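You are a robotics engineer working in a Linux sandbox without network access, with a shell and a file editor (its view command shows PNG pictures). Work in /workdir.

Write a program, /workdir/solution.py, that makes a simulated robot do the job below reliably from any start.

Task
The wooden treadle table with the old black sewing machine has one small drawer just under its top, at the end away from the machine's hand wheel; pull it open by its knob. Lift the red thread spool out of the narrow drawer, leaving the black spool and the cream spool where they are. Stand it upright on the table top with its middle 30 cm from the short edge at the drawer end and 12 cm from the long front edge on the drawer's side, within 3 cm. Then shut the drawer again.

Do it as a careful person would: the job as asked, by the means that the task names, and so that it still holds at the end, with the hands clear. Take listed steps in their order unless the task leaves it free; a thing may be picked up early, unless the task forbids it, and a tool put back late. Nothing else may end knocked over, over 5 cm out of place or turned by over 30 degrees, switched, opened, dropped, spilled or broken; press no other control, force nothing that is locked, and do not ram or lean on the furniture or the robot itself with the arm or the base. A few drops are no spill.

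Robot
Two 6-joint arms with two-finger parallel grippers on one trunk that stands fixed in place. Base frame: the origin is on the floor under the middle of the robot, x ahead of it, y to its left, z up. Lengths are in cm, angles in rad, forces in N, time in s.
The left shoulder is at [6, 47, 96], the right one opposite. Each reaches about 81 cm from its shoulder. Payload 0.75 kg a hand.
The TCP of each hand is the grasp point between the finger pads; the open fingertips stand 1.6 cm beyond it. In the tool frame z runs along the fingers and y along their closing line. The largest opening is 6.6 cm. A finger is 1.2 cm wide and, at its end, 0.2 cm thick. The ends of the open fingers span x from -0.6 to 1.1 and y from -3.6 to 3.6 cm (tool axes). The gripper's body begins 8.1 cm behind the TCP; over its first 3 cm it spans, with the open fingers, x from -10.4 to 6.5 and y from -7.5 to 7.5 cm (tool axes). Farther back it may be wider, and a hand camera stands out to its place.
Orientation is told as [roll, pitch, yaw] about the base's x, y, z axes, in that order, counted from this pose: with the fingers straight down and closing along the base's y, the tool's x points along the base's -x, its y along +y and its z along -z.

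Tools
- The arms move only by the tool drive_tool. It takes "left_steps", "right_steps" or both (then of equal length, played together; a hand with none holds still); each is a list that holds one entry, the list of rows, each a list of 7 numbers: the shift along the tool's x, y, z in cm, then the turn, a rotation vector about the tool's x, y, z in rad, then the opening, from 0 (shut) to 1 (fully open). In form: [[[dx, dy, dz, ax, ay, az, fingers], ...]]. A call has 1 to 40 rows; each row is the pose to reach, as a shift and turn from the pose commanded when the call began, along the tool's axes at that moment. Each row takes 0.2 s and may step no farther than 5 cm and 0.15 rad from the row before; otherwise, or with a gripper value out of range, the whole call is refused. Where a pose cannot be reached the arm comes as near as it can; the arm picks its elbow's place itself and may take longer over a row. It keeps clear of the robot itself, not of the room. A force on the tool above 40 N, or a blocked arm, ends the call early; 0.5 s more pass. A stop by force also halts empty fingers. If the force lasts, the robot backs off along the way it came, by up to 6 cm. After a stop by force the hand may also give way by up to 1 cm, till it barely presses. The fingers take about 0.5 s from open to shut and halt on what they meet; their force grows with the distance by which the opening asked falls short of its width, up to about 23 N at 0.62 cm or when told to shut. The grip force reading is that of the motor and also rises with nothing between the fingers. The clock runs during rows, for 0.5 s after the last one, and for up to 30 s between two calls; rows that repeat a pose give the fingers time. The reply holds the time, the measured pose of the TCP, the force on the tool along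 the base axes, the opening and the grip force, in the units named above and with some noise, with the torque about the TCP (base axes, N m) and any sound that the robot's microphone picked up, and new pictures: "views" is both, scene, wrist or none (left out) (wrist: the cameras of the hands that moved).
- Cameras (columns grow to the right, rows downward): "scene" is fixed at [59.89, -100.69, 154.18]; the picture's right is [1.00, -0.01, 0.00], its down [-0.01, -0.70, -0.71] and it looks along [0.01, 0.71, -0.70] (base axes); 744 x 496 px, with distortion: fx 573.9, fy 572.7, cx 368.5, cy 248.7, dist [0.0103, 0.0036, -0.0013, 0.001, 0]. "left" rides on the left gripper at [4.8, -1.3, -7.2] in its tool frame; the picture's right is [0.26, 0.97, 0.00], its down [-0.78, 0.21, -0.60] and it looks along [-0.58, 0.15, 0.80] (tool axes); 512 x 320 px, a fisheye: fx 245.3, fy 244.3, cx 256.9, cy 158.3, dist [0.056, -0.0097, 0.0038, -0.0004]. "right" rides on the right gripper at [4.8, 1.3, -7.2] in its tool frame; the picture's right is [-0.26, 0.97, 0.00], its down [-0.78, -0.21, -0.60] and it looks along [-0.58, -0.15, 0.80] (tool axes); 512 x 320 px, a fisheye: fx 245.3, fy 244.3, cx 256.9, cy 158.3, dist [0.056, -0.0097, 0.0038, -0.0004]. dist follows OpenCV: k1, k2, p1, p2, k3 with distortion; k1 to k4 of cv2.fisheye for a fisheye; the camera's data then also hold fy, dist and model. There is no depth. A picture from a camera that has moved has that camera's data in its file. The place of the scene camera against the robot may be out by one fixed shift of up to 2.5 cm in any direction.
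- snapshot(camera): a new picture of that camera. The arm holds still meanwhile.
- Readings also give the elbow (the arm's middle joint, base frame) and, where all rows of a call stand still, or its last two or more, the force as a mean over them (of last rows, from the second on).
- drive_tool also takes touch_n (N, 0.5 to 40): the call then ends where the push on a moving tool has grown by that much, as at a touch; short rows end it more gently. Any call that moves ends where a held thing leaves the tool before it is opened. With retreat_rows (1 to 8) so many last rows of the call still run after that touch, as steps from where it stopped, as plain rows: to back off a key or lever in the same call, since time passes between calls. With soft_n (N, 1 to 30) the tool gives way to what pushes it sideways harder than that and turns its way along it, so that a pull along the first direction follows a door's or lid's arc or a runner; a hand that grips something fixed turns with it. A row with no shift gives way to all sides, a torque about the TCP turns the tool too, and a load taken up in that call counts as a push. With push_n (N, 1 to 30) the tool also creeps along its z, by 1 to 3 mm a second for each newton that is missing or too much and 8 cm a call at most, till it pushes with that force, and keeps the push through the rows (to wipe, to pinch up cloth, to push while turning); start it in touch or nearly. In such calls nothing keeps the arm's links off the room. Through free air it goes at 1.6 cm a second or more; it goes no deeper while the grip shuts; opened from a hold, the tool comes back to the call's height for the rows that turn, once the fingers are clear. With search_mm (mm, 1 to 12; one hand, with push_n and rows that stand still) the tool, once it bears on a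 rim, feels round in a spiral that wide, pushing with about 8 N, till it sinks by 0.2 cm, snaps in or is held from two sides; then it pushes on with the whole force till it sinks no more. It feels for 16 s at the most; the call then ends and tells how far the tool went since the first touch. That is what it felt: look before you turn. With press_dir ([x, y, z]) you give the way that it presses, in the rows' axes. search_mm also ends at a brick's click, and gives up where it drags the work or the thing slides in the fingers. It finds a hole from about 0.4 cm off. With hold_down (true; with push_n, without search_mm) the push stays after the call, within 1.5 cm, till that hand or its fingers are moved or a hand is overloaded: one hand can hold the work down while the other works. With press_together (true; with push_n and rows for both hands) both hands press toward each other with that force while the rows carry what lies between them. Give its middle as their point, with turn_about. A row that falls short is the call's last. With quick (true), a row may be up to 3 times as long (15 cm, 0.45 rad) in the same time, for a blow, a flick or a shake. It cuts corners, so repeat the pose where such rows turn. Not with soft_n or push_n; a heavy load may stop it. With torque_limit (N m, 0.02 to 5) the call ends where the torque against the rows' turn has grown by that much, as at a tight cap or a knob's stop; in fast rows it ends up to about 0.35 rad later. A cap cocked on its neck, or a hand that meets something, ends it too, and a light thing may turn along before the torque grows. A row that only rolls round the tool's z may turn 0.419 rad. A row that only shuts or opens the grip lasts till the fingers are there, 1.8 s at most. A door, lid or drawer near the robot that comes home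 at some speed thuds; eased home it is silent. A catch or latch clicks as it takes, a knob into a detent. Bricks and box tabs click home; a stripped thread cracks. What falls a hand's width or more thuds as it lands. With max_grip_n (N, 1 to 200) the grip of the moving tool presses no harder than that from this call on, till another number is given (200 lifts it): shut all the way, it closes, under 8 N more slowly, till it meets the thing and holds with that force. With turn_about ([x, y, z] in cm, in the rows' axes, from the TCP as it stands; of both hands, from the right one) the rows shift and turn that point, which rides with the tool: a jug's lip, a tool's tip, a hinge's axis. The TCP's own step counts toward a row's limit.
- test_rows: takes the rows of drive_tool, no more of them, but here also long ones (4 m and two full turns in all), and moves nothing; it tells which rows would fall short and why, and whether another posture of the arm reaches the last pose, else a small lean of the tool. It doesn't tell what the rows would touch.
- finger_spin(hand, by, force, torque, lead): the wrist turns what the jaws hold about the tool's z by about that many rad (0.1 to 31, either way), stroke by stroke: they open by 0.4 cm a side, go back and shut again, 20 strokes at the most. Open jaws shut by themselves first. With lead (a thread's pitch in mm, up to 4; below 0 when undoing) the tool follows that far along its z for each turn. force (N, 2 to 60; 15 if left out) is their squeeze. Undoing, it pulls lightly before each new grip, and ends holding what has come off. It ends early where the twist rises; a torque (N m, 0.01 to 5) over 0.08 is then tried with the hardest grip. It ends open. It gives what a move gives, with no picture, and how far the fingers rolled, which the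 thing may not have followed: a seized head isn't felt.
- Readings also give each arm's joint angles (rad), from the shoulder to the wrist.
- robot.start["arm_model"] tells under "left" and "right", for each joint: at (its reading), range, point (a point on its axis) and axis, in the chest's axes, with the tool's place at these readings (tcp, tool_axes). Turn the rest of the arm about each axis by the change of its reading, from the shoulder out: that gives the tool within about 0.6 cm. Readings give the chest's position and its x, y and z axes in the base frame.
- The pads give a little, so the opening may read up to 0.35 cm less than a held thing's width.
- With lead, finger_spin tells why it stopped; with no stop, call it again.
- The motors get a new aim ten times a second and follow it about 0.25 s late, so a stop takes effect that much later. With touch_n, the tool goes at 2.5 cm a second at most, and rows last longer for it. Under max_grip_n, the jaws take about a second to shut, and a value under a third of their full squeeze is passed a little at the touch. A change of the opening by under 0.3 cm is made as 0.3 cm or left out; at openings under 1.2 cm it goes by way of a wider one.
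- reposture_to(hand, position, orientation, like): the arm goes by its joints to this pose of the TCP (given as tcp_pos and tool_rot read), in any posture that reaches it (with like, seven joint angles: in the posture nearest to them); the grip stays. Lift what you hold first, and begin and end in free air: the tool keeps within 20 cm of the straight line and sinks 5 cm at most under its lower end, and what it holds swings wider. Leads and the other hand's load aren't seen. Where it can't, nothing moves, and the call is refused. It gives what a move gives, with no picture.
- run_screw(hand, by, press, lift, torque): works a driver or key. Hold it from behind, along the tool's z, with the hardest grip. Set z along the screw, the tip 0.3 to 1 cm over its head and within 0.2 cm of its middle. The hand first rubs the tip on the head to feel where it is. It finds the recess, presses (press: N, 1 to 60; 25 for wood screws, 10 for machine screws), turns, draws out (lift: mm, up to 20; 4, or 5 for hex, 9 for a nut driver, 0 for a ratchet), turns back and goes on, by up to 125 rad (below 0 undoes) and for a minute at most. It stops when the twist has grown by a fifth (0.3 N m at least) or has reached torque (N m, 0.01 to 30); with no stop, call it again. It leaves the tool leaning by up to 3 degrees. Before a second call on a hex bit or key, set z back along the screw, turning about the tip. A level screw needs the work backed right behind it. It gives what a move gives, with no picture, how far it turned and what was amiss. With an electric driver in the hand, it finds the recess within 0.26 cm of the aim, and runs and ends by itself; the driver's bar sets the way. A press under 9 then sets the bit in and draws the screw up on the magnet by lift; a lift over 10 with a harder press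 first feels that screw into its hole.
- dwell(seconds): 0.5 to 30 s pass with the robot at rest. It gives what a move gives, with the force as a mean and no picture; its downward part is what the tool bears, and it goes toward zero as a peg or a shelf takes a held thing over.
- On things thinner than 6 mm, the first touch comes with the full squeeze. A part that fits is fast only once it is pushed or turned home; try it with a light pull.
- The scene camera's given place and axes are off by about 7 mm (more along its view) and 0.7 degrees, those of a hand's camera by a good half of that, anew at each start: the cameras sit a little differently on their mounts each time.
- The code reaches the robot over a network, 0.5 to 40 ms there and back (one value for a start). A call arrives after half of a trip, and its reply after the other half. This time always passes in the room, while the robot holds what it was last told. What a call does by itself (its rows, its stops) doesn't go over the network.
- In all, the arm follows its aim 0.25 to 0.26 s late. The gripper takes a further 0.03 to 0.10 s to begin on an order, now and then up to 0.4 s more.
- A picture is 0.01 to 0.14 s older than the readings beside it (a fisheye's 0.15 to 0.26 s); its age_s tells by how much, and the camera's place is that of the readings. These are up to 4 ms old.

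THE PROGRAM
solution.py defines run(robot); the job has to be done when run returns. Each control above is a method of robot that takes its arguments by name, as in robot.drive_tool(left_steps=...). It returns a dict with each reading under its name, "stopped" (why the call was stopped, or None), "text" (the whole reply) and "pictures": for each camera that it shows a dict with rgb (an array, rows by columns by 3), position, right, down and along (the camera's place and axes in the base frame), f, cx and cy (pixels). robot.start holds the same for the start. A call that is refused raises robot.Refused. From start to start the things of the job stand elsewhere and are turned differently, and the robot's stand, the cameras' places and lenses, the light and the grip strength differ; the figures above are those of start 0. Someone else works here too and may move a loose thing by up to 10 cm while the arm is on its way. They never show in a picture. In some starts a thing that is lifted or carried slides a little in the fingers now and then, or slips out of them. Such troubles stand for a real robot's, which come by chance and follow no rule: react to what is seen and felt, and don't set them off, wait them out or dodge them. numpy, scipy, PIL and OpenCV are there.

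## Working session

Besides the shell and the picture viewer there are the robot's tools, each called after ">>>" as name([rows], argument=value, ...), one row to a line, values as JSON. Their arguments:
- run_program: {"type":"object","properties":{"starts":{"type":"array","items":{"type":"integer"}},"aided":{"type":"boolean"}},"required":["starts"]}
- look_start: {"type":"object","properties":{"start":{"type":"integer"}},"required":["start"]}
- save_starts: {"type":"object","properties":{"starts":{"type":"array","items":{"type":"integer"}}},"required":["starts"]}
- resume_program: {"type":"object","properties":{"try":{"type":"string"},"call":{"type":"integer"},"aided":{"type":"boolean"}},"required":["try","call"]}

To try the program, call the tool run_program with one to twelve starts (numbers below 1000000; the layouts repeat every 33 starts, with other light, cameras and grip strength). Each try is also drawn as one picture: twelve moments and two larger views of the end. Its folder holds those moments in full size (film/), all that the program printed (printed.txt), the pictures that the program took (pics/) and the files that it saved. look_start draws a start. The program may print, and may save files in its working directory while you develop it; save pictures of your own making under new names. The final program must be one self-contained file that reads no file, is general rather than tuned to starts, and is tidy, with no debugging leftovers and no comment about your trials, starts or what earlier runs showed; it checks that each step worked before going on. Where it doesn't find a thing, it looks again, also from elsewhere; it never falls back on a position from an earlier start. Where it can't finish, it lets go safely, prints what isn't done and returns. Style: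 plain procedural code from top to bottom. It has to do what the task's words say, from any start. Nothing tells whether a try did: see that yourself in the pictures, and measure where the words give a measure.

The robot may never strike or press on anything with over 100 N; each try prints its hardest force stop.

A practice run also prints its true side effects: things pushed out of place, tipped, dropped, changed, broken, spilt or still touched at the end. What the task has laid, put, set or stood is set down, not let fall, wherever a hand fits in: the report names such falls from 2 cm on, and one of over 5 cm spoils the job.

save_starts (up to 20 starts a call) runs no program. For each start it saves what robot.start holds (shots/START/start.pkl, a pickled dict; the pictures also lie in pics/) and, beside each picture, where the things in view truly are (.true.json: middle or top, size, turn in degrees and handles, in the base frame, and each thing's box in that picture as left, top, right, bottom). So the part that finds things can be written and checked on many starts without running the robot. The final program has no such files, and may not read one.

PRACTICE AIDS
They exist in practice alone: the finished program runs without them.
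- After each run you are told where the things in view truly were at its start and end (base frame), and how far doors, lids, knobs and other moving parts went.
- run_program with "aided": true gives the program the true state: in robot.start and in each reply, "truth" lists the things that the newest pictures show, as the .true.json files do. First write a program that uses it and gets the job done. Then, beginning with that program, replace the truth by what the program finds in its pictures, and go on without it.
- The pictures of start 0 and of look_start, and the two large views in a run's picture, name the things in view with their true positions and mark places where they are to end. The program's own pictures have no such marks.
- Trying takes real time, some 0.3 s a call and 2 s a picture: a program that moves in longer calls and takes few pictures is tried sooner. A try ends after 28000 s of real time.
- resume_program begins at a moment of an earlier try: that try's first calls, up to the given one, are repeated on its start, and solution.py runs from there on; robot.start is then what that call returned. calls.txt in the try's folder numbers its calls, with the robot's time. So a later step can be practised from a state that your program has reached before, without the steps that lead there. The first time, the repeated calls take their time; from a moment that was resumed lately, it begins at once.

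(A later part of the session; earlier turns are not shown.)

```bash
cd /workdir && cat src/f_spool.py
```

```text
# ---------------------------------------------------------------- looking for the red spool

def gather_views(robot, world, arm, vantages):
    return [view for view in (look_from(robot, world, arm, *vantage) for vantage in vantages) if view]


def survey_drawer(robot, world, arm, aside):
    """Look into the drawer from several sides and note the spools in it. Returns the red one, or None."""
    def stretch(first, last):
        return [(u, DRAWER_V + v, w) for u in np.linspace(first, last, 5) for v in (-3, 0, 3) for w in (-8.5, -4.3)]

    front, top_edge = DRAWER_FRONT + 1 - world['pulled'], [(0, -5, 0), (0, -18, 0)]
    views = gather_views(robot, world, arm, [((-9, DRAWER_V - 3 * aside, 13), stretch(front, -3) + top_edge),
                                             ((-18, DRAWER_V + 3 * aside, 12), stretch(front + 2, 1) + top_edge),
                                             ((-13 - aside, DRAWER_V + 2, 3.5), stretch(-7, 7)),
                                             ((-12 + aside, DRAWER_V - 2.5, 3.0), stretch(-5, 7))])
    if not views:
        return None
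    found = sorted(find_standing(world, views), key=lambda fit: fit[2])
    world['others'] = [fit[0] for fit in sorted(found, key=lambda fit: -fit[1]) if not is_red(fit)][:2]
    fits = found[-1:] + [find_red_on(world, views, drawer_grid(world, DRAWER_FLOOR, 0.5), world['others'])]
    red = max(fits, key=lambda fit: likelihood(fit) * is_red(fit))
    note('red in drawer', *[np.r_[s[0], s[1], a, b] for s, a, b in fits])  # DEV
    return red[0] if is_red(red) else None


def survey_top(robot, world, arm, aside):
    """Look over the table's top from two sides. Returns the red spool, or None."""
    sights = [(0, 0, 0), (0, -15, 0), (0, -30, 0), (12, 0, 0), (6, -18, 2), (12, -12, 2), (12, -24, 2), (*GOAL, 2), (14, -36, 2)]
    views = gather_views(robot, world, arm, [((-7, -18 - 4 * aside, 17), sights), ((-7 + 3 * aside, -9, 19), sights)])
    if not views:
        return None
    red = find_red_on(world, views, level_grid((1.5, -50), (22, -1.5), 0.0, 0.5), [])
    note('red on top', np.r_[red[0][0], red[0][1], red[1:]])  # DEV
    return red[0] if is_red(red) else None


def find_red(robot, world):
    """Find the red spool, first where it was last, then elsewhere and from other sides."""
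    surveys = [survey_top, survey_drawer] if on_top(world['red']) else [survey_drawer, survey_top]
    for aside in (1, -1):
        for survey in surveys:
            red = survey(robot, world, world['arms'][world['working']], aside)
            if red:
                world['red'] = right_way_up(red, world['red'])
                return
    raise Unfinished('the red spool was not found')


def right_way_up(spool, before):
    """The spool with its axis toward the end that belongs on top; one that fell has that end farther off."""
    if upright(spool[1]) or before is None:
        return spool
    toward_top = spool[0] - before[0] if upright(before[1]) else before[1]
    return spool[0], spool[1] * np.copysign(1, spool[1] @ toward_top)


def on_top(spool):
    return spool is not None and spool[0][2] > 0


def unchanged(world, view):
    """Whether the view has the spools where they were. It refines the red one's place."""
    red, others = world['red'], world['others']
    points = spool_points(red, levels=(-1.5, 0, 1.5, 2.5))
    showing = clear_in(view, pixels(view, view['eye'], points)) & ~hidden(world, view['eye'][0], points, others)
    if showing.mean() > 0.5:
        red, score, _ = refine_spool(world, [view], red, others, 0.7)
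        note('red again', np.r_[red[0], red[0][:2] - world['red'][0][:2], score, showing.mean()])  # DEV
        if score < 9:
            return False
        red = world['red'][0] + ramp(score, 10, 25) * (red[0] - world['red'][0]), red[1]
    world['red'] = red
    stranger = best_spool(world, [view], drawer_grid(world, STANDING_LEVEL, 0.3), UP, [red, *others], 3.5)
    if stranger[1] > 7: note('red stranger', stranger[0][0], stranger[1])  # DEV
    return on_top(red) or stranger[1] < 16


# ---------------------------------------------------------------- taking and carrying the spool

CARRY_HEIGHT = 3.6
HEADINGS = np.arange(-174.0, 175, 12)
SPOTS = np.array([[u, v] for u in (5.0, 8.0, GOAL[0]) for v in np.linspace(-10, GOAL[1], 6)])


def search(merit, bounds, rounds=24):
    """The best row of figures within these bounds, found by breeding random ones, and its merit."""
    rng, (low, high) = np.random.default_rng(0), np.array(bounds, float).T
    rows = rng.uniform(low, high, (300, len(low)))
    merits = merit(rows)
    for i in range(rounds):
        best = np.argsort(-merits)[:max(12, 30 - i)]
        a, b, c, d = rng.choice(best, (4, 60))
        parents = np.where((merits[a] > merits[b])[:, None], rows[a], rows[b])
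        change = rng.uniform(0.3, 1, (60, 1)) * (rows[c] - rows[d]) + rng.normal(size=parents.shape) * (high - low) * 0.07 * 0.9**i
        fresh = np.clip(parents + change, low, high)
        rows, merits = np.vstack([rows[best], fresh]), np.r_[merits[best], merit(fresh)]
    return rows[np.argmax(merits)], merits.max()


def ease_at(world, arm, pitch):
    """How easily the arm holds a spool at each of the spots and headings, with its fingers leaning by pitch."""
    points = np.repeat(np.c_[SPOTS, np.full(len(SPOTS), CARRY_HEIGHT + 1)], len(HEADINGS), axis=0)
    poses = placing(FINGERTIP, attitude(np.tile(HEADINGS, len(SPOTS)), pitch), points)
    return arm_ease(world, arm, poses).reshape(len(SPOTS), -1)


def ease_onward(world):
    """How easily the arm that best reaches the goal, which is the last spot, takes a spool from each of the spots."""
    return max((ease_at(world, arm, 45).max(1) for arm in world['arms'].values()), key=lambda ease: ease[-1])


def ease_to_stand_up(world, axes):
    """How easily an arm stands up a spool that lies at each of the spots along each of these axes."""
    eases = np.max([ease_at(world, arm, 45) for arm in world['arms'].values()], axis=0)
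    return [np.interp(heading_of(-axes), HEADINGS, ease, period=360) for ease in eases]


def backed_off(poses, way):
    return poses[0] + way * unit(UP - poses[1][..., 2]), poses[1]


def pinch_poses(spool, rows):
    """Poses that pinch the spool, and the shifts by which the hand gets clear of the top's edge from there."""
    heading, pitch, roll, along, _, inset, aside, back, rise = rows.T
    grip = np.c_[0.3 - 0.08 * inset, aside, 1.6 - inset]
    poses = placing(grip, attitude(heading, pitch, roll), spool[0] + along[:, None] * spool[1])
    return poses, rise[:, None] * UP - back[:, None] * level_way(heading)


def pinch_room(world, arm, spool, rows):
    """The least room that the hand and the spool have on the way in and out, and the arm's ease."""
    poses, out = pinch_poses(spool, rows)
    hand = spread_out(poses, hand_points(arm['name'], rows[:, 4]))
    slim, whole = spool_points(spool, SPOOL_RADIUS - 1.0, (-1.5, 0, 2.0)), spool_points(spool)
    stand = backed_off(shifted(poses, out), 4.5)
    gaps = [spools_gap(hand + shift[:, None], [spool]) for shift in (0 * out, 0.5 * out, out, stand[0] - poses[0])]
    for shift in (0 * out, 0.5 * (stand[0] - poses[0] + out), stand[0] - poses[0]):
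        gaps += [room_gap(world, hand + shift[:, None]), 0.8 * spools_gap(hand + shift[:, None], world['others'])]
    for share, lift in ((0.3, 0), (0.65, 0), (1, 0), (1, 1.2), (1, 2.8), (1, 5)):
        shift = (share * out + lift * UP)[:, None]
        gaps += [room_gap(world, hand + shift), 0.8 * spools_gap(hand + shift, world['others']),
                 room_gap(world, slim + shift), 1.5 * spools_gap(whole + shift, world['others'])]
    lifted = lifted_out(spool, poses, out)
    return np.min(gaps, axis=0), np.min([arm_ease(world, arm, each) for each in (poses, stand, lifted)], axis=0)


def lifted_out(spool, poses, out):
    return poses[0] + out * [1, 1, 0] + (CARRY_HEIGHT - spool[0][2]) * UP, poses[1]


def by_its_ends(axis):
    """Whether the fingers close on the ends of a spool that has this axis in the tool's frame."""
    return abs(axis[..., 1]) > 0.7


def seen_from(pose, spool):
    """The spool's middle and axis in the frame of a tool whose fingers have closed on it."""
    axis = spool[1] @ pose[1]
    return (spool[0] - pose[0]) @ pose[1] * [1, 0, 1], unit(axis * ([0, 1, 0] if by_its_ends(axis) else [1, 0, 1]))


def resting_pitches(axis):
    """The fingers' lean at which a held spool with this axis stands, and that at which it lies."""
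    standing = np.where(by_its_ends(axis), 90, np.degrees(np.arctan2(-axis[..., 0], -axis[..., 2])))
    return standing, standing % 180 - 90


def pinch_choices(spool):
    """Ranges of heading, pitch, roll, place along the spool and opening, one set for each way to take it."""
    by_side = [(-1.2, 1.6), (3.7, 5.6)]
    if upright(spool[1]):
        return [[headings, leans, (0, 0), *by_side]
                for headings in ((-150, -30), (-45, 45), (30, 150)) for leans in ((-45, 0), (0, 60))]
    ways = heading_of(spool[1]) + np.array([[-10, 10], [170, 190]])
    return ([[headings, leans, (-25, 25), *by_side] for headings in ways for leans in ((-50, -28), (-28, 40), (40, 50))]
            + [[headings + 90, (-45, 50), (0, 0), (0, 0), (6.0, FULL_OPENING)] for headings in ways])


def plan_pinch(world, arm):
    """The best pinch of the red spool for this arm: its merit, its room and its row of figures.

    A lying spool that can't be stood up from a pinch is taken so that it can be laid down more handily.
    """
    spool, pitches = world['red'], np.arange(-45, 61, 7.5)
    reach = np.array([ease_at(world, arm, pitch).max(1) for pitch in pitches])
    to_goal, to_spot = reach[:, -1], np.minimum(reach, ease_onward(world)).max(1)

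    def merit(rows):
        _, _, roll, along, _, inset, _, back, _ = rows.T
        poses, (room, ease) = pinch_poses(spool, rows)[0], pinch_room(world, arm, spool, rows)
        stands = ((spread_out(poses, BODY[arm['name']]) - spool[0]) @ spool[1]).min(1) > 1 - SPOOL_HEIGHT / 2
        lean = np.where(stands, *resting_pitches(spool[1] @ poses[1]))
        ease = np.minimum(ease, np.interp(lean, pitches, to_spot) - 0.3)
        firm = 0.15 * np.minimum(inset, 1.0) - 0.09 * np.maximum(abs(along), 0.3) - 0.01 * back
        firm += 0.1 * ramp(lean, -5, 25) - 0.002 * abs(roll)
        direct = (0.2 + on_top(spool)) * ramp(np.interp(lean, pitches, to_goal), 0.3, 1.5)
        direct = np.where(stands, direct, -float(on_top(spool) or upright(spool[1])))
        return np.interp(room, (-5, 0, 0.4, 1), (-10, 0, 0.4, 0.7)) + np.minimum(ease - 1, 0) + firm + direct

    rest, best = [(0.4, 1.8), (-0.3, 0.3), (0, 7), (1, 6)], (-np.inf, -1.0, None)
    for row, value in sorted((search(merit, choice + rest) for choice in pinch_choices(spool)), key=lambda plan: -plan[1]):
        if value < max(best[0], -1.5):
            break
        (positions, axes), out = pinch_poses(spool, row[None])
        pose, (room, ease) = (positions[0], axes[0]), pinch_room(world, arm, spool, row[None])
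        onward = plan_stand(world, arm, lifted_out(spool, pose, out[0]), seen_from(pose, spool))[2]
        note('pinch plan', arm['name'], value, room[0], ease[0], onward, row)  # DEV
        value += min(onward - 0.7, 0)
        if value > best[0]:
            best = value, min(room[0], ease[0], onward), row
    return best


def holding(arm):
    """Whether the fingers are shut on something as wide as the spool."""
    return arm['held'] and abs(arm['width'] + 0.3 - (SPOOL_HEIGHT if by_its_ends(arm['held'][1]) else 2 * SPOOL_RADIUS)) < 0.7


def pinch(robot, world, arm, row):
    """Take the red spool and lift it. Returns whether the hand has it."""
    def way_in(gone):
        """The pose this far from the grip: first clear of the top's edge, then backed off."""
        (positions, axes), out = pinch_poses(world['red'], row[None])
        return backed_off((positions[0] + min(gone, corner) * unit(out[0]), axes[0]), max(gone - corner, 0))

    opening, corner, tips = row[4], np.hypot(*row[-2:]), hand_points(arm['name'], 2.5)
    near = next(gone for gone in np.arange(0.6, 12, 0.3) if spools_gap(carry(way_in(gone), tips), [world['red']]) > 0.8)
    arm['opening'] = FULL_OPENING
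    if not unchanged(world, approach(robot, world, arm, way_in(corner + 4.5))):
        return False
    set_fingers(robot, arm, opening)
    go(robot, world, arm, [way_in(max(near, corner)), way_in(near)], 1.0)
    settle(robot, world, arm, way_in(near))
    if unchanged(world, look(robot, world, arm)):
        if all(feel_toward(robot, world, arm, way_in(gone), 0.6) for gone in ([corner, 0] if near > corner + 0.3 else [0])):
            settle(robot, world, arm, way_in(0), tries=2, learn=0.3)
            dev_truth(robot, world, arm, 'at grip')  # DEV
            set_fingers(robot, arm, 0.0)
            arm['held'] = seen_from(tool_pose(world, arm), world['red'])
    note('pinched', arm['width'])  # DEV
    if holding(arm):
        go(robot, world, arm, [way_in(corner)], 0.8)
    if not holding(arm):
        arm['held'] = None
        set_fingers(robot, arm, opening)
        go(robot, world, arm, [way_in(corner), way_in(corner + 4.5)], 0.8)
        return False
    go(robot, world, arm, [raised(way_in(corner), way_in(0)[0][2] + CARRY_HEIGHT - world['red'][0][2])], 0.8)
    return True


def spool_in_hand(robot, world, arm):
    """Look how the spool sits in the fingers: it may have slid or swung about their closing line."""
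    view = new_view(robot.snapshot(camera=arm['name'])['pictures'][arm['name']])
    cover_fingers(view, arm['mount'], arm['width'])
    pose, held = tool_pose(world, arm), arm['held']
    view['eye'] = chain(pose, arm['mount'])
    near_end = SPOOL_HEIGHT / 2 * np.sign((arm['mount'][0] - held[0]) @ held[1])

    def placed(rows):
        axes = turn(rows[:, 3:] * [0, 1, 0]) @ held[1]
        return held[0] + rows[:, :3] + near_end * (held[1] - axes), axes

    def merit(rows):
        middles, axes = placed(rows)
        signs = [spool_signs(world, view, carry(pose, middles), axes @ pose[1].T, [], reach) for reach in (3, 8)]
        return np.sum(signs, axis=(0, 1)) / 2 - 2 * np.linalg.norm(rows[:, :3], axis=1) - 15 * abs(rows[:, 3])

    row, score = max((search(merit, np.outer([-size, -0.3, -size, -0.4 * size], [1, -1])) for size in (0.5, 2.0)),
                     key=lambda fit: fit[1])
    note('in hand', held[0], held[1], row, score, merit(np.zeros((1, 4))))  # DEV
    keep(kind='held', hand=arm['name'], mount=arm['mount'], width=arm['width'], pose=pose, held=held, new=tuple(part[0] for part in placed(row[None])))  # DEV
    return tuple(part[0] for part in placed(row[None])) if score > 10 else held


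def carrying_poses(pose, held, spot, axes, count):
    """Poses that take the held spool low over the drawer and the top to the spot, where the tool has these axes."""
    middle = carry(pose, held[0])
    corners = np.array([middle, [max(middle[0], 3), middle[1], CARRY_HEIGHT], [*spot, CARRY_HEIGHT]])
    gone = np.r_[0, np.cumsum(np.linalg.norm(np.diff(corners, axis=0), axis=1) + 1e-3)]
    shares = np.linspace(0, 1, count + 1)[1:]
    points = np.stack([np.interp(shares * gone[-1], gone, part) for part in corners.T], -1)
    turns = shares[:, None] * turn_of(axes @ pose[1].T)[..., None, :]
    return placing(held[0], turn(turns.reshape(-1, 3)) @ pose[1], np.broadcast_to(points, turns.shape).reshape(-1, 3))


def plan_stand(world, arm, pose, held):
    """The spot and the tool's axes for setting the held spool down, and the ease of the way there.

    If it can't be stood at the goal, it is stood, or else laid, where it can be taken again.
    """
    best, points = (-np.inf, GOAL, pose[1], -1.0), hand_points(arm['name'], 4.5)[::3]
    for pitch, stands in zip(resting_pitches(held[1]), (True, False)):
        if abs(pitch) > 70:
            continue
        choices = attitude(HEADINGS, pitch)
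        swing = np.linalg.norm(turn_of(choices @ pose[1].T), axis=1)
        for spot, onward in zip(SPOTS, ease_onward(world) if stands else ease_to_stand_up(world, choices @ held[1])):
            poses = carrying_poses(pose, held, spot, choices, 8)
            ease = np.minimum(arm_ease(world, arm, poses), room_gap(world, spread_out(poses, points)) / 1.5)
            resting = placing(held[0], choices, [*spot, half_height(choices[0] @ held[1])])
            ease = np.minimum(ease.reshape(len(choices), 8).min(1), room_gap(world, spread_out(resting, points)) / 0.7)
            miss = np.linalg.norm(spot - GOAL)
            merit = 3 * np.minimum(ease - 0.6, 0) + 0.2 * np.minimum(ease, 2) - 0.1 * swing + np.minimum(onward - 1.5, 0)
            merit += (miss == 0 if stands else -2) - 0.02 * miss
            if merit.max() > best[0]:
                best = merit.max(), spot, choices[np.argmax(merit)], ease[np.argmax(merit)]
    return best[1:]


def stand_spool(robot, world, arm):
    """Carry the held spool over the top, more slowly once the arm was stopped, set it down there and let go."""
    pace = 1.0
    for _ in range(8):
        if not holding(arm):
            break
        held = arm['held'] = spool_in_hand(robot, world, arm)
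        pose = tool_pose(world, arm)
        spot, axes, ease = plan_stand(world, arm, pose, held)
        note('stand plan', spot, axes[:, 2], 'ease', ease, 'axis', axes @ held[1])  # DEV
        way = np.linalg.norm(carry(pose, held[0]) - [*spot, CARRY_HEIGHT])
        if ease < 0 or (way < 1.0 and np.linalg.norm(axes[2] - pose[1][2]) < 0.14):
            break
        count = 2 + int((way / 1.2 + np.linalg.norm(turn_of(axes @ pose[1].T)) / 0.1) / pace)
        if follow(robot, arm, readings_for(world, arm, carrying_poses(pose, held, spot, axes, count))):
            pace = 0.4
        middle, axis = carry(tool_pose(world, arm), held[0]), axes @ held[1]
        if middle[0] > 0:
            world['red'] = middle * [1, 1, 0] + half_height(axis) * UP, axis
        note('carried', middle, arm['width'], pace)  # DEV
        dev_truth(robot, world, arm, 'carried')  # DEV
    set_down(robot, world, arm)


def set_down(robot, world, arm):
    """Lower the held spool, if it is still there, till it rests on what is under it; then let go and back off."""
    pose, width = tool_pose(world, arm), arm['width']
    if holding(arm):
        middle, axis = chain(pose, arm['held'])
        support = 0.0 if middle[0] > 0 else DRAWER_FLOOR
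        resting = shifted(pose, (support + half_height(axis) - middle[2]) * UP)
        for _ in range(5):
            if tool_pose(world, arm)[0][2] > resting[0][2] + 0.6:
                go(robot, world, arm, [shifted(resting, 0.4 * UP)], 0.4)
        feel_toward(robot, world, arm, shifted(resting, -0.45 * UP), 0.3, 0.42)
        dev_truth(robot, world, arm, 'set')  # DEV
    arm['held'] = None
    for wider in (0.8, 2.2):
        set_fingers(robot, arm, min(width + wider, FULL_OPENING))
    go(robot, world, arm, [backed_off(tool_pose(world, arm), 5.3)], 1.0)
```

```bash
cd /workdir && cat src/f_stroke.py
```

```text
# ---------------------------------------------------------------- coaxing the spool out of a tight place

LANE = WALL_INNER - SPOOL_RADIUS
FLAT_PITCH = 65.5
OPEN_FINGERS = np.vstack([(FINGER + [0, FULL_OPENING / 2, 0]) * [1, side, 1] for side in (-1, 1)])


def walls(world):
    """The side walls and the front wall: the way to each, and how far that way a spool's middle can be."""
    return np.array([[0, 1, 0, LANE + DRAWER_V], [0, -1, 0, LANE - DRAWER_V],
                     [-1, 0, 0, world['pulled'] - DRAWER_FRONT - SPOOL_RADIUS]])


def wall_gap(wall, middles):
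    return wall[3] - middles @ wall[:3]


def crowding(world, middles):
    """The gap that a spool standing at each of these places has to the other spools."""
    gaps = [np.linalg.norm((middles - other[0])[..., :2], axis=-1) - 2 * SPOOL_RADIUS for other in world['others']]
    return np.min([np.full(middles.shape[:-1], 9.0), *gaps], axis=0)


def prospects(world):
    """A function that rates places in the drawer: by the most open place to be reached from there, less the way."""
    step, front = 0.25, DRAWER_FRONT + SPOOL_RADIUS - world['pulled']
    ticks = np.arange(front - 1, 9.0, step), DRAWER_V + np.arange(-LANE, LANE + step, step)
    places = np.stack(np.meshgrid(*ticks, [STANDING_LEVEL], indexing='ij'), -1)[:, :, 0]
    u, beside, crowd = places[..., 0], LANE - abs(places[..., 1] - DRAWER_V), crowding(world, places)
    lengthwise = ramp(-u, 3, 7) * ramp(u - front, 0, 4)
    openness = 10 * np.minimum(np.minimum(beside + 1.2 * lengthwise, 2), np.minimum(0.3 - 0.6 * u, 0.7 * crowd))
    costs, rating = step * np.array([[4, 3, 4], [2.5, 0, 2.5], [1.6, 1, 1.6]]), openness
    for _ in range(len(u)):
        rating = np.maximum(rating, grey_dilation(rating, structure=-costs) - 2 * np.maximum(0.3 - crowd, 0))
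    return lambda middles: map_coordinates(rating, (middles - places[0, 0]).T[:2] / step, order=1, mode='nearest')


def lower_tip(axes):
    """The outer edge of the lower one of the open fingertips, for each of these stacked axes."""
    return FINGERTIP - np.outer(np.sign(axes[:, 2, 1]), [0, FULL_OPENING / 2 + FINGER_SECTIONS[-1, 4], 0])


def stroke_stops(axes, tips, heading, slope):
    """The tool's positions for these places of the lower fingertip, with the ways in and out under the top's edge."""
    outward = -attitude(heading, 90 - slope)[..., 2]
    mouths = [tip + np.clip(tip[:, :1] + 1.5, 2, 10) * outward for tip in (tips[0], tips[-1])]
    stands = [backed_off((mouth, axes), 3.0)[0] for mouth in mouths]
    return placing(lower_tip(axes), axes, [stands[0], mouths[0], *tips, mouths[1], stands[1]])[0]


def hook_stroke(spool, rows):
    """The lower finger's sloping back is laid on the spool's far rim and draws it along.

    Like roll_stroke it returns the tool's axes, its stops, the way to press, the spool's end and the stroke's worth.
    """
    heading, pitch, spin, over, lift, slope, veer, length = rows.T
    axes, dip = attitude(heading, pitch, 0, spin), over * np.tan(np.radians(FLAT_PITCH - pitch))
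    touch = spool[0] + (SPOOL_RADIUS + over)[:, None] * level_way(heading) + np.outer(SPOOL_HEIGHT / 2 - dip, UP)
    drag = -length[:, None] * level_way(heading + veer)
    tips = [touch + np.outer(dip + lift, UP), touch, touch + drag / 2, touch + drag, touch + drag + np.outer(dip + 0.7, UP)]
    worth = 0.4 * ramp(FLAT_PITCH - pitch, 2, 10) + 0.4 * ramp(over, 0, 0.9) + 0.3 * lift - (veer / 50)**2 - 0.6
    return axes, stroke_stops(axes, tips, heading, slope), -0.45 * UP, spool[0] + drag, worth


def roll_stroke(wall, lengthwise, spool, rows):
    """The lower fingertip presses the spool to a wall and rolls it along that."""
    heading, pitch, spin, depth, behind, length, aside, slope, veer = rows.T
    axes, toward, gap = attitude(heading, pitch, 0, spin), wall[:3], wall_gap(wall, spool[0])
    points = spread_out(placing(lower_tip(axes), axes, -np.outer(depth, UP)), OPEN_FINGERS)
    points[np.linalg.norm(points[..., :2], axis=-1) > 4.5] = 9.0
    tips, worth = [], 0.6 * ramp(depth, 0.7, 1.25) + 0.8 * ramp(aside, 0.1, 0.6) - 0.3 * max(gap - 0.8, 0) - 1.3
    for rolled in (0 * length, length / 2, length, length + 0.35):
        along = points @ lengthwise + (rolled - behind)[:, None]
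        reach = np.where(abs(along) < SPOOL_RADIUS, points @ toward + np.sqrt(abs(SPOOL_RADIUS**2 - along**2)), -9)
        # Only the finger's inner edge, which is every other point, bites, and only well below the spool's rim.
        biting, touching = np.where(points[..., 2] < -0.45, reach, -9)[:, ::2], np.where(points[..., 2] < 0, reach, -9)
        ahead = along[np.arange(len(rows)), 2 * biting.argmax(1)]
        worth -= 2 * np.maximum(touching.max(1) - biting.max(1) - 0.08, 0) + 2 * np.maximum(abs(ahead + 0.4) - 0.8, 0)
        shift = np.c_[2 * rolled - behind, gap - biting.max(1), SPOOL_HEIGHT / 2 - depth]
        tips.append(spool[0] + shift @ [lengthwise, toward, UP])
    tips = [tips[0] - np.outer(gap + aside, toward), *tips[:3], tips[2] - np.outer(aside, toward) + 0.5 * UP]
    end = spool[0] + gap * toward + np.outer(length, lengthwise)
    return axes, stroke_stops(axes, tips, heading + veer, slope), 0.85 * toward, end, worth


def stroke_room(world, arm, axes, stops, press):
    """The least room that the hand has along each stroke, and the arm's ease.

    The fingertips may brush another spool a little toward its wall; the rest of the hand keeps well clear.
    """
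    local, others, gaps = hand_points(arm['name'], FULL_OPENING), world['others'], []
    hand, at_tip, at_body = local @ np.swapaxes(axes, 1, 2), local[:, 2] > -2.5, local[:, 2] < -6
    brushed = [(middle + [0, np.copysign(min(LANE - abs(middle[1] - DRAWER_V), 0.6), middle[1] - DRAWER_V), 0], axis)
               for middle, axis in others]
    # A finger that is laid on a spool can give way to the top's edge; one that reaches down beside it would wedge.
    margin = world['caution'] + (-0.1 if press[2] else 0.1)
    for index in (0, 1, 1.2, 1.4, 1.6, 1.8, 2, 3, 3.5, 4, 4.5, 5, 6, 6.25, 6.5, 7):
        first, share = int(index), index % 1
        points = hand + (stops[first] + share * (stops[first + 1] - stops[first]))[:, None]
        points += 0.4 * (3 <= index <= 5) * press * [1, 1, 0]
        gaps += [room_gap(world, points) - margin - 0.2 * (index < 1.3 or index > 6.4), spools_gap(points[:, at_tip], brushed) + 0.2,
                 spools_gap(points[:, ~at_tip], others), spools_gap(points[:, at_body], others) - 0.45]
        if index <= 2:
            gaps.append(spools_gap(points, [world['red']]) - 0.1)
    return np.min(gaps, axis=0), np.min([arm_ease(world, arm, (stops[i], axes)) for i in (0, 3, 5, 8)], axis=0)


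def plan_stroke(world, arm):
    """The best stroke for this arm: its merit, its room, its gain, its kind and its row of figures."""
    red, rating, best = world['red'], prospects(world), (-np.inf,)
    hook = [(0.3, 1.2), (0.05, 0.6), (3, 45), (-28, 28), (1, 8)]
    roll = [(0.7, 1.8), (0, 1.8), (0.6, 1.8), (0.15, 0.8)]
    choices = [(hook_stroke, [(-45, 45), (35, 62), (spin, spin), *hook]) for spin in (-90, 90)]
    for wall in walls(world):
        ways = np.cross(UP, wall[:3]) * [[1], [-1]]
        kind = partial(roll_stroke, wall, ways[np.argmax(rating(red[0] + 1.2 * ways))])
        for side in (-1, 1) if wall_gap(wall, red[0]) < 2 else ():
            flat = [(-45, 45), (50, 80), (90 * side - 20, 90 * side + 20), *roll, (0, 30), (-20, 20)]
            steep = [(-120, 120), (-30, 30), (5 * side - 4, 5 * side + 4), *roll, (70, 90), (0, 0)]
            choices.append((kind, flat if red[0][0] > -3 else steep))
    for kind, bounds in choices:
        def merit(rows):
            axes, stops, press, end, worth = kind(red, rows)
            room, ease = stroke_room(world, arm, axes, stops, press)
            bump = np.min([crowding(world, red[0] + share * (end - red[0])) - 0.3 for share in (0.25, 0.5, 0.75, 1)]
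                          + [wall_gap(wall, end) for wall in walls(world)], axis=0)
            gain = rating(end) - rating(red[0][None])
            worth += 0.35 * np.log(np.maximum(gain, 0) + 0.2) + 2 * np.minimum(gain - 0.35, 0) + np.minimum(bump, 0)
            worth += np.interp(room, (-5, 0, 0.3, 1), (-20, 0, 0.5, 0.8))
            return worth + np.minimum(1.5 * ease - 0.7, 0.12 * np.minimum(ease, 1.5) - 0.15)

        row, value = search(merit, bounds, 32)
        axes, stops, press, end, worth = kind(red, row[None])
        room, ease = stroke_room(world, arm, axes, stops, press)
        note('coax plan', arm['name'], len(row), value, 'room', room[0], 'ease', ease[0], 'worth', worth[0], 'end', end[0, :2] - [0, DRAWER_V], row)  # DEV
        if value > best[0]:
            best = value, min(room[0], ease[0]), rating(end)[0] - rating(red[0][None])[0], kind, row
    return best


def without_drift(world, arm, press):
    """The arm yields mostly across its own plane; a press aimed more that way doesn't make the hand drift aside."""
    shoulder = carry(inverse(table_pose(world['state'])), SHOULDER[arm['name']])
    across = unit(np.cross(UP, world['red'][0] - shoulder))
    yielding = across * (across @ press) + 0.08 * press
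    return press + np.clip(yielding * (press @ press) / (press @ yielding) - press, -0.6, 0.6)


def stroke(robot, world, arm, kind, row):
    def stop(index, pressed=False):
        axes, stops, press, _, _ = kind(world['red'], row[None])
        return stops[index, 0] + pressed * without_drift(world, arm, press), axes[0]

    arm['opening'] = FULL_OPENING
    if not unchanged(world, approach(robot, world, arm, stop(0))):
        return
    go(robot, world, arm, [stop(1)], 1.0)
    way_out = [stop(1), stop(0)]
    undisturbed = unchanged(world, look(robot, world, arm))
    if undisturbed and feel_toward(robot, world, arm, stop(2), 0.6, 0.45):
        dev_truth(robot, world, arm, 'beside')  # DEV
        go(robot, world, arm, [stop(3), stop(3, True)], 0.2, 0)
        note('  pressed', tool_pose(world, arm)[0] - stop(3)[0], arm['force'])  # DEV
        dev_truth(robot, world, arm, 'pressed')  # DEV
        for index in (4, 5):
            follow(robot, arm, readings_for(world, arm, way_through(stop(index - 1, True), [stop(index, True)], 0.25)), 0)
            note('  dragged', tool_pose(world, arm)[0] - stop(index)[0], arm['force'])  # DEV
            dev_truth(robot, world, arm, 'dragged')  # DEV
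        go(robot, world, arm, [stop(6)], 0.3)
        way_out = [stop(7), stop(8)]
        world['red'], world['caution'] = (kind(world['red'], row[None])[3][0], UP), world['caution'] / 2
    elif undisturbed:
        world['caution'] += 0.08
    go(robot, world, arm, way_out, 0.7)
    dev_truth(robot, world, arm, 'out')  # DEV
```

```bash
cd /workdir && cat src/a_base.py src/b_arm.py src/c_shape.py
```

```text
"""Take the red spool out of the treadle table's drawer, stand it on the top and shut the drawer.

Lengths are in cm. The table's frame has its origin at the top's front corner at the drawer end,
u runs into the table, v along the front edge (away from the table) and w up.
A pose is a pair (position, rotation matrix).
"""
from contextlib import suppress
from functools import partial

import cv2
import numpy as np
from scipy.ndimage import grey_dilation, map_coordinates
from scipy.spatial.transform import Rotation

HANDS = ('left', 'right')
UP = np.array([0.0, 0.0, 1.0])
DOWNWARD = np.diag([-1.0, 1.0, -1.0])

# The table, its drawer (when shut) and a spool.
TABLE_HEIGHT, TABLE_DEPTH, TABLE_LENGTH, TOP_THICKNESS = 76.0, 44.0, 76.0, 2.0
VENEER_INSET = 0.69
DRAWER_V, DRAWER_TRAVEL = -11.38, 22.5
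KNOB, KNOB_RADIUS = np.array([-0.2, DRAWER_V, -7.45]), 1.1
PANEL = np.array([[1.86, DRAWER_V - 5.72, -10.35], [2.8, DRAWER_V + 5.72, -2.3]])
WALL_OUTER, WALL_INNER, WALL_TOP, WALL_BOTTOM, DRAWER_FLOOR = 5.07, 4.57, -4.03, -9.82, -9.3
DRAWER_FRONT, DRAWER_BACK = 3.44, 31.0
SPOOL_RADIUS, THREAD_RADIUS, SPOOL_HEIGHT = 1.6, 1.4, 5.0
STANDING_LEVEL = DRAWER_FLOOR + SPOOL_HEIGHT / 2
GOAL = np.array([12.0, -30.0])


# ---------------------------------------------------------------- poses and cameras

def unit(v):
    v = np.asarray(v, float)
    return v / (np.linalg.norm(v, axis=-1, keepdims=True) + 1e-12)


def turn(vector):
    return Rotation.from_rotvec(vector).as_matrix()


def turn_of(matrix):
    return Rotation.from_matrix(matrix).as_rotvec()


def chain(a, b):
    return a[0] + a[1] @ b[0], a[1] @ b[1]


def inverse(a):
    return -a[1].T @ a[0], a[1].T


def nudge(pose, x):
    return pose[0] + x[:3], turn(x[3:6]) @ pose[1]


def carry(pose, points):
    return pose[0] + np.asarray(points, float) @ pose[1].T


def attitude(heading, pitch=0.0, roll=0.0, spin=0.0):
    """Fingers leaning by pitch toward the heading and by roll to the left of it, spun about themselves (degrees)."""
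    heading, pitch, roll, spin = [np.radians(angle)[..., None] for angle in (heading, pitch, roll, spin)]
    return turn(heading * UP) @ turn(roll * [1, 0, 0]) @ turn(pitch * [0, -1, 0]) @ DOWNWARD @ turn(spin * UP)


def camera_pose(pic):
    axes = np.array([pic['right'], pic['down'], pic['along']], float).T
    return np.array(pic['position'], float), Rotation.from_matrix(axes).as_matrix()


def pixels(pic, eye, points):
    """Where points show in a picture taken from the pose eye."""
    c = (np.asarray(points, float) - eye[0]) @ eye[1]
    k = pic['dist']
    if pic['model'] == 'fisheye':
        r = np.hypot(c[..., 0], c[..., 1]) + 1e-9
        t = np.minimum(np.arctan2(r, c[..., 2]), 1.6)
        s = t * (1 + t**2 * (k[0] + t**2 * (k[1] + t**2 * (k[2] + t**2 * k[3])))) / r
        x, y = c[..., 0] * s, c[..., 1] * s
    else:
        depth = np.maximum(c[..., 2], 1e-3)
        a, b = c[..., 0] / depth, c[..., 1] / depth
        q = np.minimum(a * a + b * b, 2.0)
        s = 1 + q * (k[0] + q * (k[1] + q * k[4]))
        x = a * s + 2 * k[2] * a * b + k[3] * (q + 2 * a * a)
        y = b * s + 2 * k[3] * a * b + k[2] * (q + 2 * b * b)
    return np.stack([pic['cx'] + pic['f'] * x, pic['cy'] + pic['fy'] * y], -1)


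def in_picture(pic, uv, border=3):
    height, width = pic['rgb'].shape[:2]
    return ((uv > border) & (uv < [width - 1 - border, height - 1 - border])).all(-1)


def sample(image, uv):
    grid = uv.reshape(uv.shape[0], -1, 2).astype(np.float32)
    values = cv2.remap(image, grid[..., 0], grid[..., 1], cv2.INTER_LINEAR, borderMode=cv2.BORDER_REPLICATE)
    return values.reshape(uv.shape[:-1] + image.shape[2:])


def ramp(value, low, high):
    return np.clip((value - low) / (high - low), 0, 1)


# ---------------------------------------------------------------- the arms

SHOULDER = {'left': np.array([6.0, 47.0, 96.0]), 'right': np.array([6.0, -47.0, 96.0])}
UPPER_ARM, ELBOW_BEND, FOREARM, HAND_LENGTH = 30.585, 0.196, 30.0, 20.0
JOINT_SIGNS = {'left': np.array([-1, 1, 1, -1, 1, -1]), 'right': np.ones(6)}
LINK_TO_TOOL = np.array([[0.0, 0, 1], [0, 1, 0], [-1, 0, 0]])
FULL_OPENING = 6.6
# How far each joint trails its command when it falls (first row) and rises, in rad.
USUAL_LAG = np.array([[-0.003, -0.038, -0.009, -0.003, -0.004, -0.003],
                      [0.003, 0.004, 0.007, 0.003, 0.004, 0.003]])


class Unfinished(Exception):
    """A step of the job that could not be done."""


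def forward(name, joints):
    """The tool's pose in the base frame for joint angles (or rows of them)."""
    joints = np.asarray(joints)
    upper = joints[..., 1] + ELBOW_BEND - np.pi / 2
    lower = upper + joints[..., 2] - ELBOW_BEND
    upper_arm = Rotation.from_euler('ZY', np.stack([joints[..., 0], upper], -1)).as_matrix()
    forearm = Rotation.from_euler('ZY', np.stack([joints[..., 0], lower], -1)).as_matrix()
    axes = forearm @ Rotation.from_euler('XYX', joints[..., 3:]).as_matrix() @ LINK_TO_TOOL
    return SHOULDER[name] + UPPER_ARM * upper_arm[..., 0] + FOREARM * forearm[..., 0] + HAND_LENGTH * axes[..., 2], axes


def joints_for(name, pose):
    """Joint angles for a tool pose (or rows of them) in the base frame, and the reach to spare."""
    wrist = pose[0] - HAND_LENGTH * pose[1][..., 2] - SHOULDER[name]
    span = np.linalg.norm(wrist, axis=-1)
    reach = np.clip(span, 5, UPPER_ARM + FOREARM - 0.3)
    bearing, dip = np.arctan2(wrist[..., 1], wrist[..., 0]), -np.arcsin(wrist[..., 2] / span)
    upper = dip - np.arccos((UPPER_ARM**2 + reach**2 - FOREARM**2) / (2 * UPPER_ARM * reach))
    lower = dip + np.arccos((FOREARM**2 + reach**2 - UPPER_ARM**2) / (2 * FOREARM * reach))
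    forearm = Rotation.from_euler('ZY', np.stack([bearing, lower], -1)).as_matrix()
    hand = Rotation.from_matrix(np.swapaxes(forearm, -1, -2) @ pose[1] @ LINK_TO_TOOL.T).as_euler('XYX')
    arm = np.stack([bearing, upper - ELBOW_BEND + np.pi / 2, lower - upper + ELBOW_BEND], -1)
    return np.concatenate([arm, hand], -1), UPPER_ARM + FOREARM - span


def take_readings(arm, reply):
    name = arm['name']
    axes = Rotation.from_euler('xyz', reply[name + '_tool_rot']).as_matrix() @ DOWNWARD
    arm['read'] = np.array(reply[name + '_tcp_pos'], float), axes
    arm['joints'] = np.delete(reply[name + '_joint angles'], 2) * JOINT_SIGNS[name]
    arm['width'] = reply[name + '_gripper_width']
    arm['force'] = np.array(reply[name + '_ft_force'], float)  # DEV


def anchor(robot, arm, reply):
    """Rows count from the commanded pose, so make that a known one: the pose read in this reply."""
    name = arm['name']
    take_readings(arm, reply)
    arm['command'], arm['lead'] = arm['read'], np.zeros(6)
    with suppress(robot.Refused):
        take_readings(arm, robot.reposture_to(hand=name, position=reply[name + '_tcp_pos'],
                                              orientation=reply[name + '_tool_rot'],
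                                              like=reply[name + '_joint angles']))


def difference(a, b):
    return np.r_[a[0] - b[0], turn_of(a[1] @ b[1].T)]


def between(a, b, step=3.0, swing=0.09):
    """Poses along the straight way from a to b, without a."""
    way = difference(b, a)
    count = int(max(1, np.ceil(np.linalg.norm(way[:3]) / step), np.ceil(np.linalg.norm(way[3:]) / swing)))
    return [nudge(a, way * (i + 1) / count) for i in range(count)]


def send(robot, arm, commands):
    """One call through these commanded poses. Returns why it ended short of them, or None."""
    rows = []
    for command in commands:
        shift, axes = chain(inverse(arm['command']), command)
        rows.append([*shift.tolist(), *turn_of(axes).tolist(), arm['opening'] / FULL_OPENING])
    reply = robot.drive_tool(**{arm['name'] + '_steps': [rows]})
    take_readings(arm, reply)
    arm['command'] = commands[-1]
    short = [text for key, text in reply.items() if 'out of reach' in key]
    if reply['stopped']:
        arm['command'], arm['lead'] = arm['read'], np.zeros(6)
    elif short:
        note('SHORT', short)  # DEV
        anchor(robot, arm, reply)
    return reply['stopped'] or (short[0] if short else None)


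def follow(robot, arm, path, learn=3.0):
    """Lead the joints' readings through these rows of angles, commanding each joint ahead by its lag.

    Returns why the move was stopped, or None. A miss of less than learn, or a joint that goes too far,
    is put down to the lags and updates them; a large miss is mostly sag, which holds for both ways.
    """
    joints, run_up, commands = arm['joints'], np.zeros(6), []
    for after in path:
        change, joints = after - joints, after
        run_up = np.where(change * run_up > 0, run_up + change, change)
        arm['lead'] = np.where(abs(run_up) > 0.001, np.where(run_up > 0, arm['lag'][1], arm['lag'][0]), arm['lead'])
        last = commands[-1] if commands else arm['command']
        commands += between(last, forward(arm['name'], joints + arm['lead']), 4.8, 0.14)
    commands.append(commands[-1])
    for first in range(0, len(commands), 40):
        stopped = send(robot, arm, commands[first:first + 40])
        if stopped:
            return stopped
    short = joints - arm['joints']
    lagging = (np.linalg.norm(forward(arm['name'], joints)[0] - arm['read'][0]) < learn) | (short * run_up < 0)
    if learn and abs(short).max() < 0.05:
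        for j in np.flatnonzero(lagging & (abs(run_up) > 0.001)):
            shares = np.where([run_up[j] < 0, run_up[j] > 0], 0.8, 0.6 * ramp(abs(short[j]), 0.007, 0.012))
            arm['lag'][:, j] += shares * short[j]
        arm['lag'] = np.clip(arm['lag'], USUAL_LAG - 0.03, USUAL_LAG + 0.03)
    return None


# ---------------------------------------------------------------- shapes and room to move

# A finger's cross-sections: tool z, least and greatest x, and its inner and outer face from the pad.
FINGER_SECTIONS = np.array([[-8.1, -2.2, 2.2, 0.8, 2.8], [-6.2, -2.2, 2.2, 0.75, 2.8], [-5.5, -2.75, 2.65, 0.65, 2.85],
                            [-4.5, -2.6, 2.6, 0.55, 2.8], [-3.5, -2.2, 1.9, 0.45, 2.6], [1.6, -0.2, 0.8, 0.0, 0.28]])
FINGERTIP = np.array([0.3, 0.0, 1.6])
PLATFORM = np.array([[-25.0, -60.5, 78.0], [18.0, 60.5, 83.6]])
TOP = np.array([[0.05, -TABLE_LENGTH, -TOP_THICKNESS], [TABLE_DEPTH, 0.0, 0.0]])
MACHINE = np.array([[23.0, -68.0, 0.0], [41.0, -19.0, 28.0]])


def finger_points():
    points = []
    for z in np.r_[np.arange(1.6, -6, -0.45), -6.6, -7.3, -8.1]:
        low, high, inner, outer = [np.interp(z, FINGER_SECTIONS[:, 0], FINGER_SECTIONS[:, i]) for i in range(1, 5)]
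        points += [(x, y, z) for x in np.linspace(low, high, 3 if z > -1.5 else 4) for y in (inner, outer)]
    return np.array(points)


def box_edge_points(low, high, step=1.5):
    ticks = [np.linspace(a, b, int(np.ceil((b - a) / step)) + 1) for a, b in zip(low, high)]
    grid = np.stack(np.meshgrid(*ticks, indexing='ij'), -1).reshape(-1, 3)
    return grid[(np.isclose(grid, low) | np.isclose(grid, high)).sum(1) >= 2]


def body_points(side):
    return np.vstack([box_edge_points((-2.3, -7.55, -11.0), (2.3, 7.55, -8.1)),
                      box_edge_points((-10.6, -2.3, -13.5), (-4.5, 2.3, -9.2), 2.3),
                      box_edge_points((4.1, 1.5 * side - 1.1, -9.1), (6.5, 1.5 * side + 1.1, -6.6)),
                      box_edge_points((-2.6, -2.6, -22.0), (2.6, 2.6, -10.0), 2.6)])


FINGER = finger_points()
BODY = {'left': body_points(-1), 'right': body_points(1)}


def hand_points(name, opening):
    """Points on the hand's surface at this opening, or at each of several."""
    finger = FINGER + np.multiply.outer(opening, [[0, 0.5, 0]])
    body = np.broadcast_to(BODY[name], finger.shape[:-2] + BODY[name].shape)
    return np.concatenate([finger, finger * [1, -1, 1], body], -2)


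def gap_from(*beyond):
    """Signed distance from how far a point is beyond each of a body's square faces."""
    return np.sqrt(sum(np.maximum(b, 0)**2 for b in beyond)) + np.minimum(np.maximum.reduce(beyond), 0)


def box_gap(points, box):
    return gap_from(*[abs(points[..., i] - float(low + high) / 2) - float(high - low) / 2
                      for i, (low, high) in enumerate(box.T)])


def drawer_boxes(pulled, spread=0.0):
    """Panel, front wall, side walls and bottom; spread thickens the side walls outward."""
    v, outer = DRAWER_V, WALL_OUTER + spread
    boxes = np.array([PANEL,
                      [[PANEL[1, 0], v - WALL_OUTER, WALL_BOTTOM], [DRAWER_FRONT, v + WALL_OUTER, WALL_TOP]],
                      [[PANEL[1, 0], v + WALL_INNER, WALL_BOTTOM], [DRAWER_BACK, v + outer, WALL_TOP]],
                      [[PANEL[1, 0], v - outer, WALL_BOTTOM], [DRAWER_BACK, v - WALL_INNER, WALL_TOP]],
                      [[PANEL[1, 0], v - outer, WALL_BOTTOM - spread], [DRAWER_BACK, v + outer, DRAWER_FLOOR]]])
    return boxes - [pulled, 0, 0]


def level_way(heading):
    return attitude(heading) @ [-1.0, 0, 0]


def heading_of(way):
    return np.degrees(np.arctan2(way[..., 1], way[..., 0]))


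def upright(axis):
    return abs(axis[2]) > 0.7


def half_height(axis):
    return SPOOL_HEIGHT / 2 if upright(axis) else SPOOL_RADIUS


def spool_gap(points, spool):
    """A spool is its middle and the direction of its axis."""
    offset = [points[..., i] - float(spool[0][i]) for i in range(3)]
    along = sum(offset[i] * float(spool[1][i]) for i in range(3))
    side = np.sqrt(np.maximum(sum(part**2 for part in offset) - along**2, 0))
    return gap_from(side - SPOOL_RADIUS, abs(along) - SPOOL_HEIGHT / 2)


def spool_points(spool, radius=SPOOL_RADIUS, levels=(-2.5, -1.2, 0, 1.2, 2.5)):
    middle, axis = spool
    across = unit(np.cross(axis, (0.6, 0.7, 0.4)))
    ring = turn(np.linspace(0, 2 * np.pi, 12, endpoint=False)[:, None] * axis) @ across
    return np.vstack([middle + level * axis + radius * ring for level in levels])


def room_gap(world, points, lid=False):
    """Distance of each set of points from the furniture; with lid the drawer counts as full."""
    points, boxes = points.astype(np.float32), drawer_boxes(world['pulled'], 2.0)
    if lid:
        boxes[-1, :, 1], boxes[-1, 1, 2] = (DRAWER_V - WALL_OUTER, DRAWER_V + WALL_OUTER), WALL_TOP
    rounded = ((TOP + [[0.5], [-0.5]], 0.5), (np.array([KNOB, KNOB]) - [world['pulled'], 0, 0], KNOB_RADIUS))
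    gaps = [box_gap(points, box).min(-1) - radius for box, radius in rounded]
    return np.min(gaps + [box_gap(points, box).min(-1) for box in (MACHINE, *boxes)], axis=0)


def spools_gap(points, spools):
    points = points.astype(np.float32)
    return np.min([np.full(points.shape[:-2], 99.0)] + [spool_gap(points, spool).min(-1) for spool in spools], axis=0)


def spread_out(poses, points):
    """Points of the tool at each of these stacked poses."""
    return poses[0][:, None] + points @ np.swapaxes(poses[1], 1, 2)


def platform_gap(name, joints):
    """How far the hand and the forearm are from the robot's own platform."""
    poses = forward(name, joints)
    wrist = poses[0] - HAND_LENGTH * poses[1][..., 2]
    forearm = forward(name, joints * [1, 1, 1, 0, 0, 0])[1][..., 2]
    gaps = [box_gap(wrist - back * forearm, PLATFORM) - radius for back, radius in ((0, 3.0), (4, 3.2), (8, 4.2))]
    return np.min([box_gap(spread_out(poses, BODY[name]), PLATFORM).min(-1), *gaps], axis=0)


def joint_slack(joints):
    """How far joint angles are from their ends and from a stretched elbow or wrist, roughly in cm."""
    _, shoulder, elbow, twist, bend, spin = joints.T
    return np.min([15 * (1.2 - shoulder), 6 * (elbow - 0.4), 10 * (bend - 0.17), 10 * (2.17 - bend),
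                   6 * (3.0 - abs(twist)), 6 * (3.0 - abs(spin))], axis=0)
```

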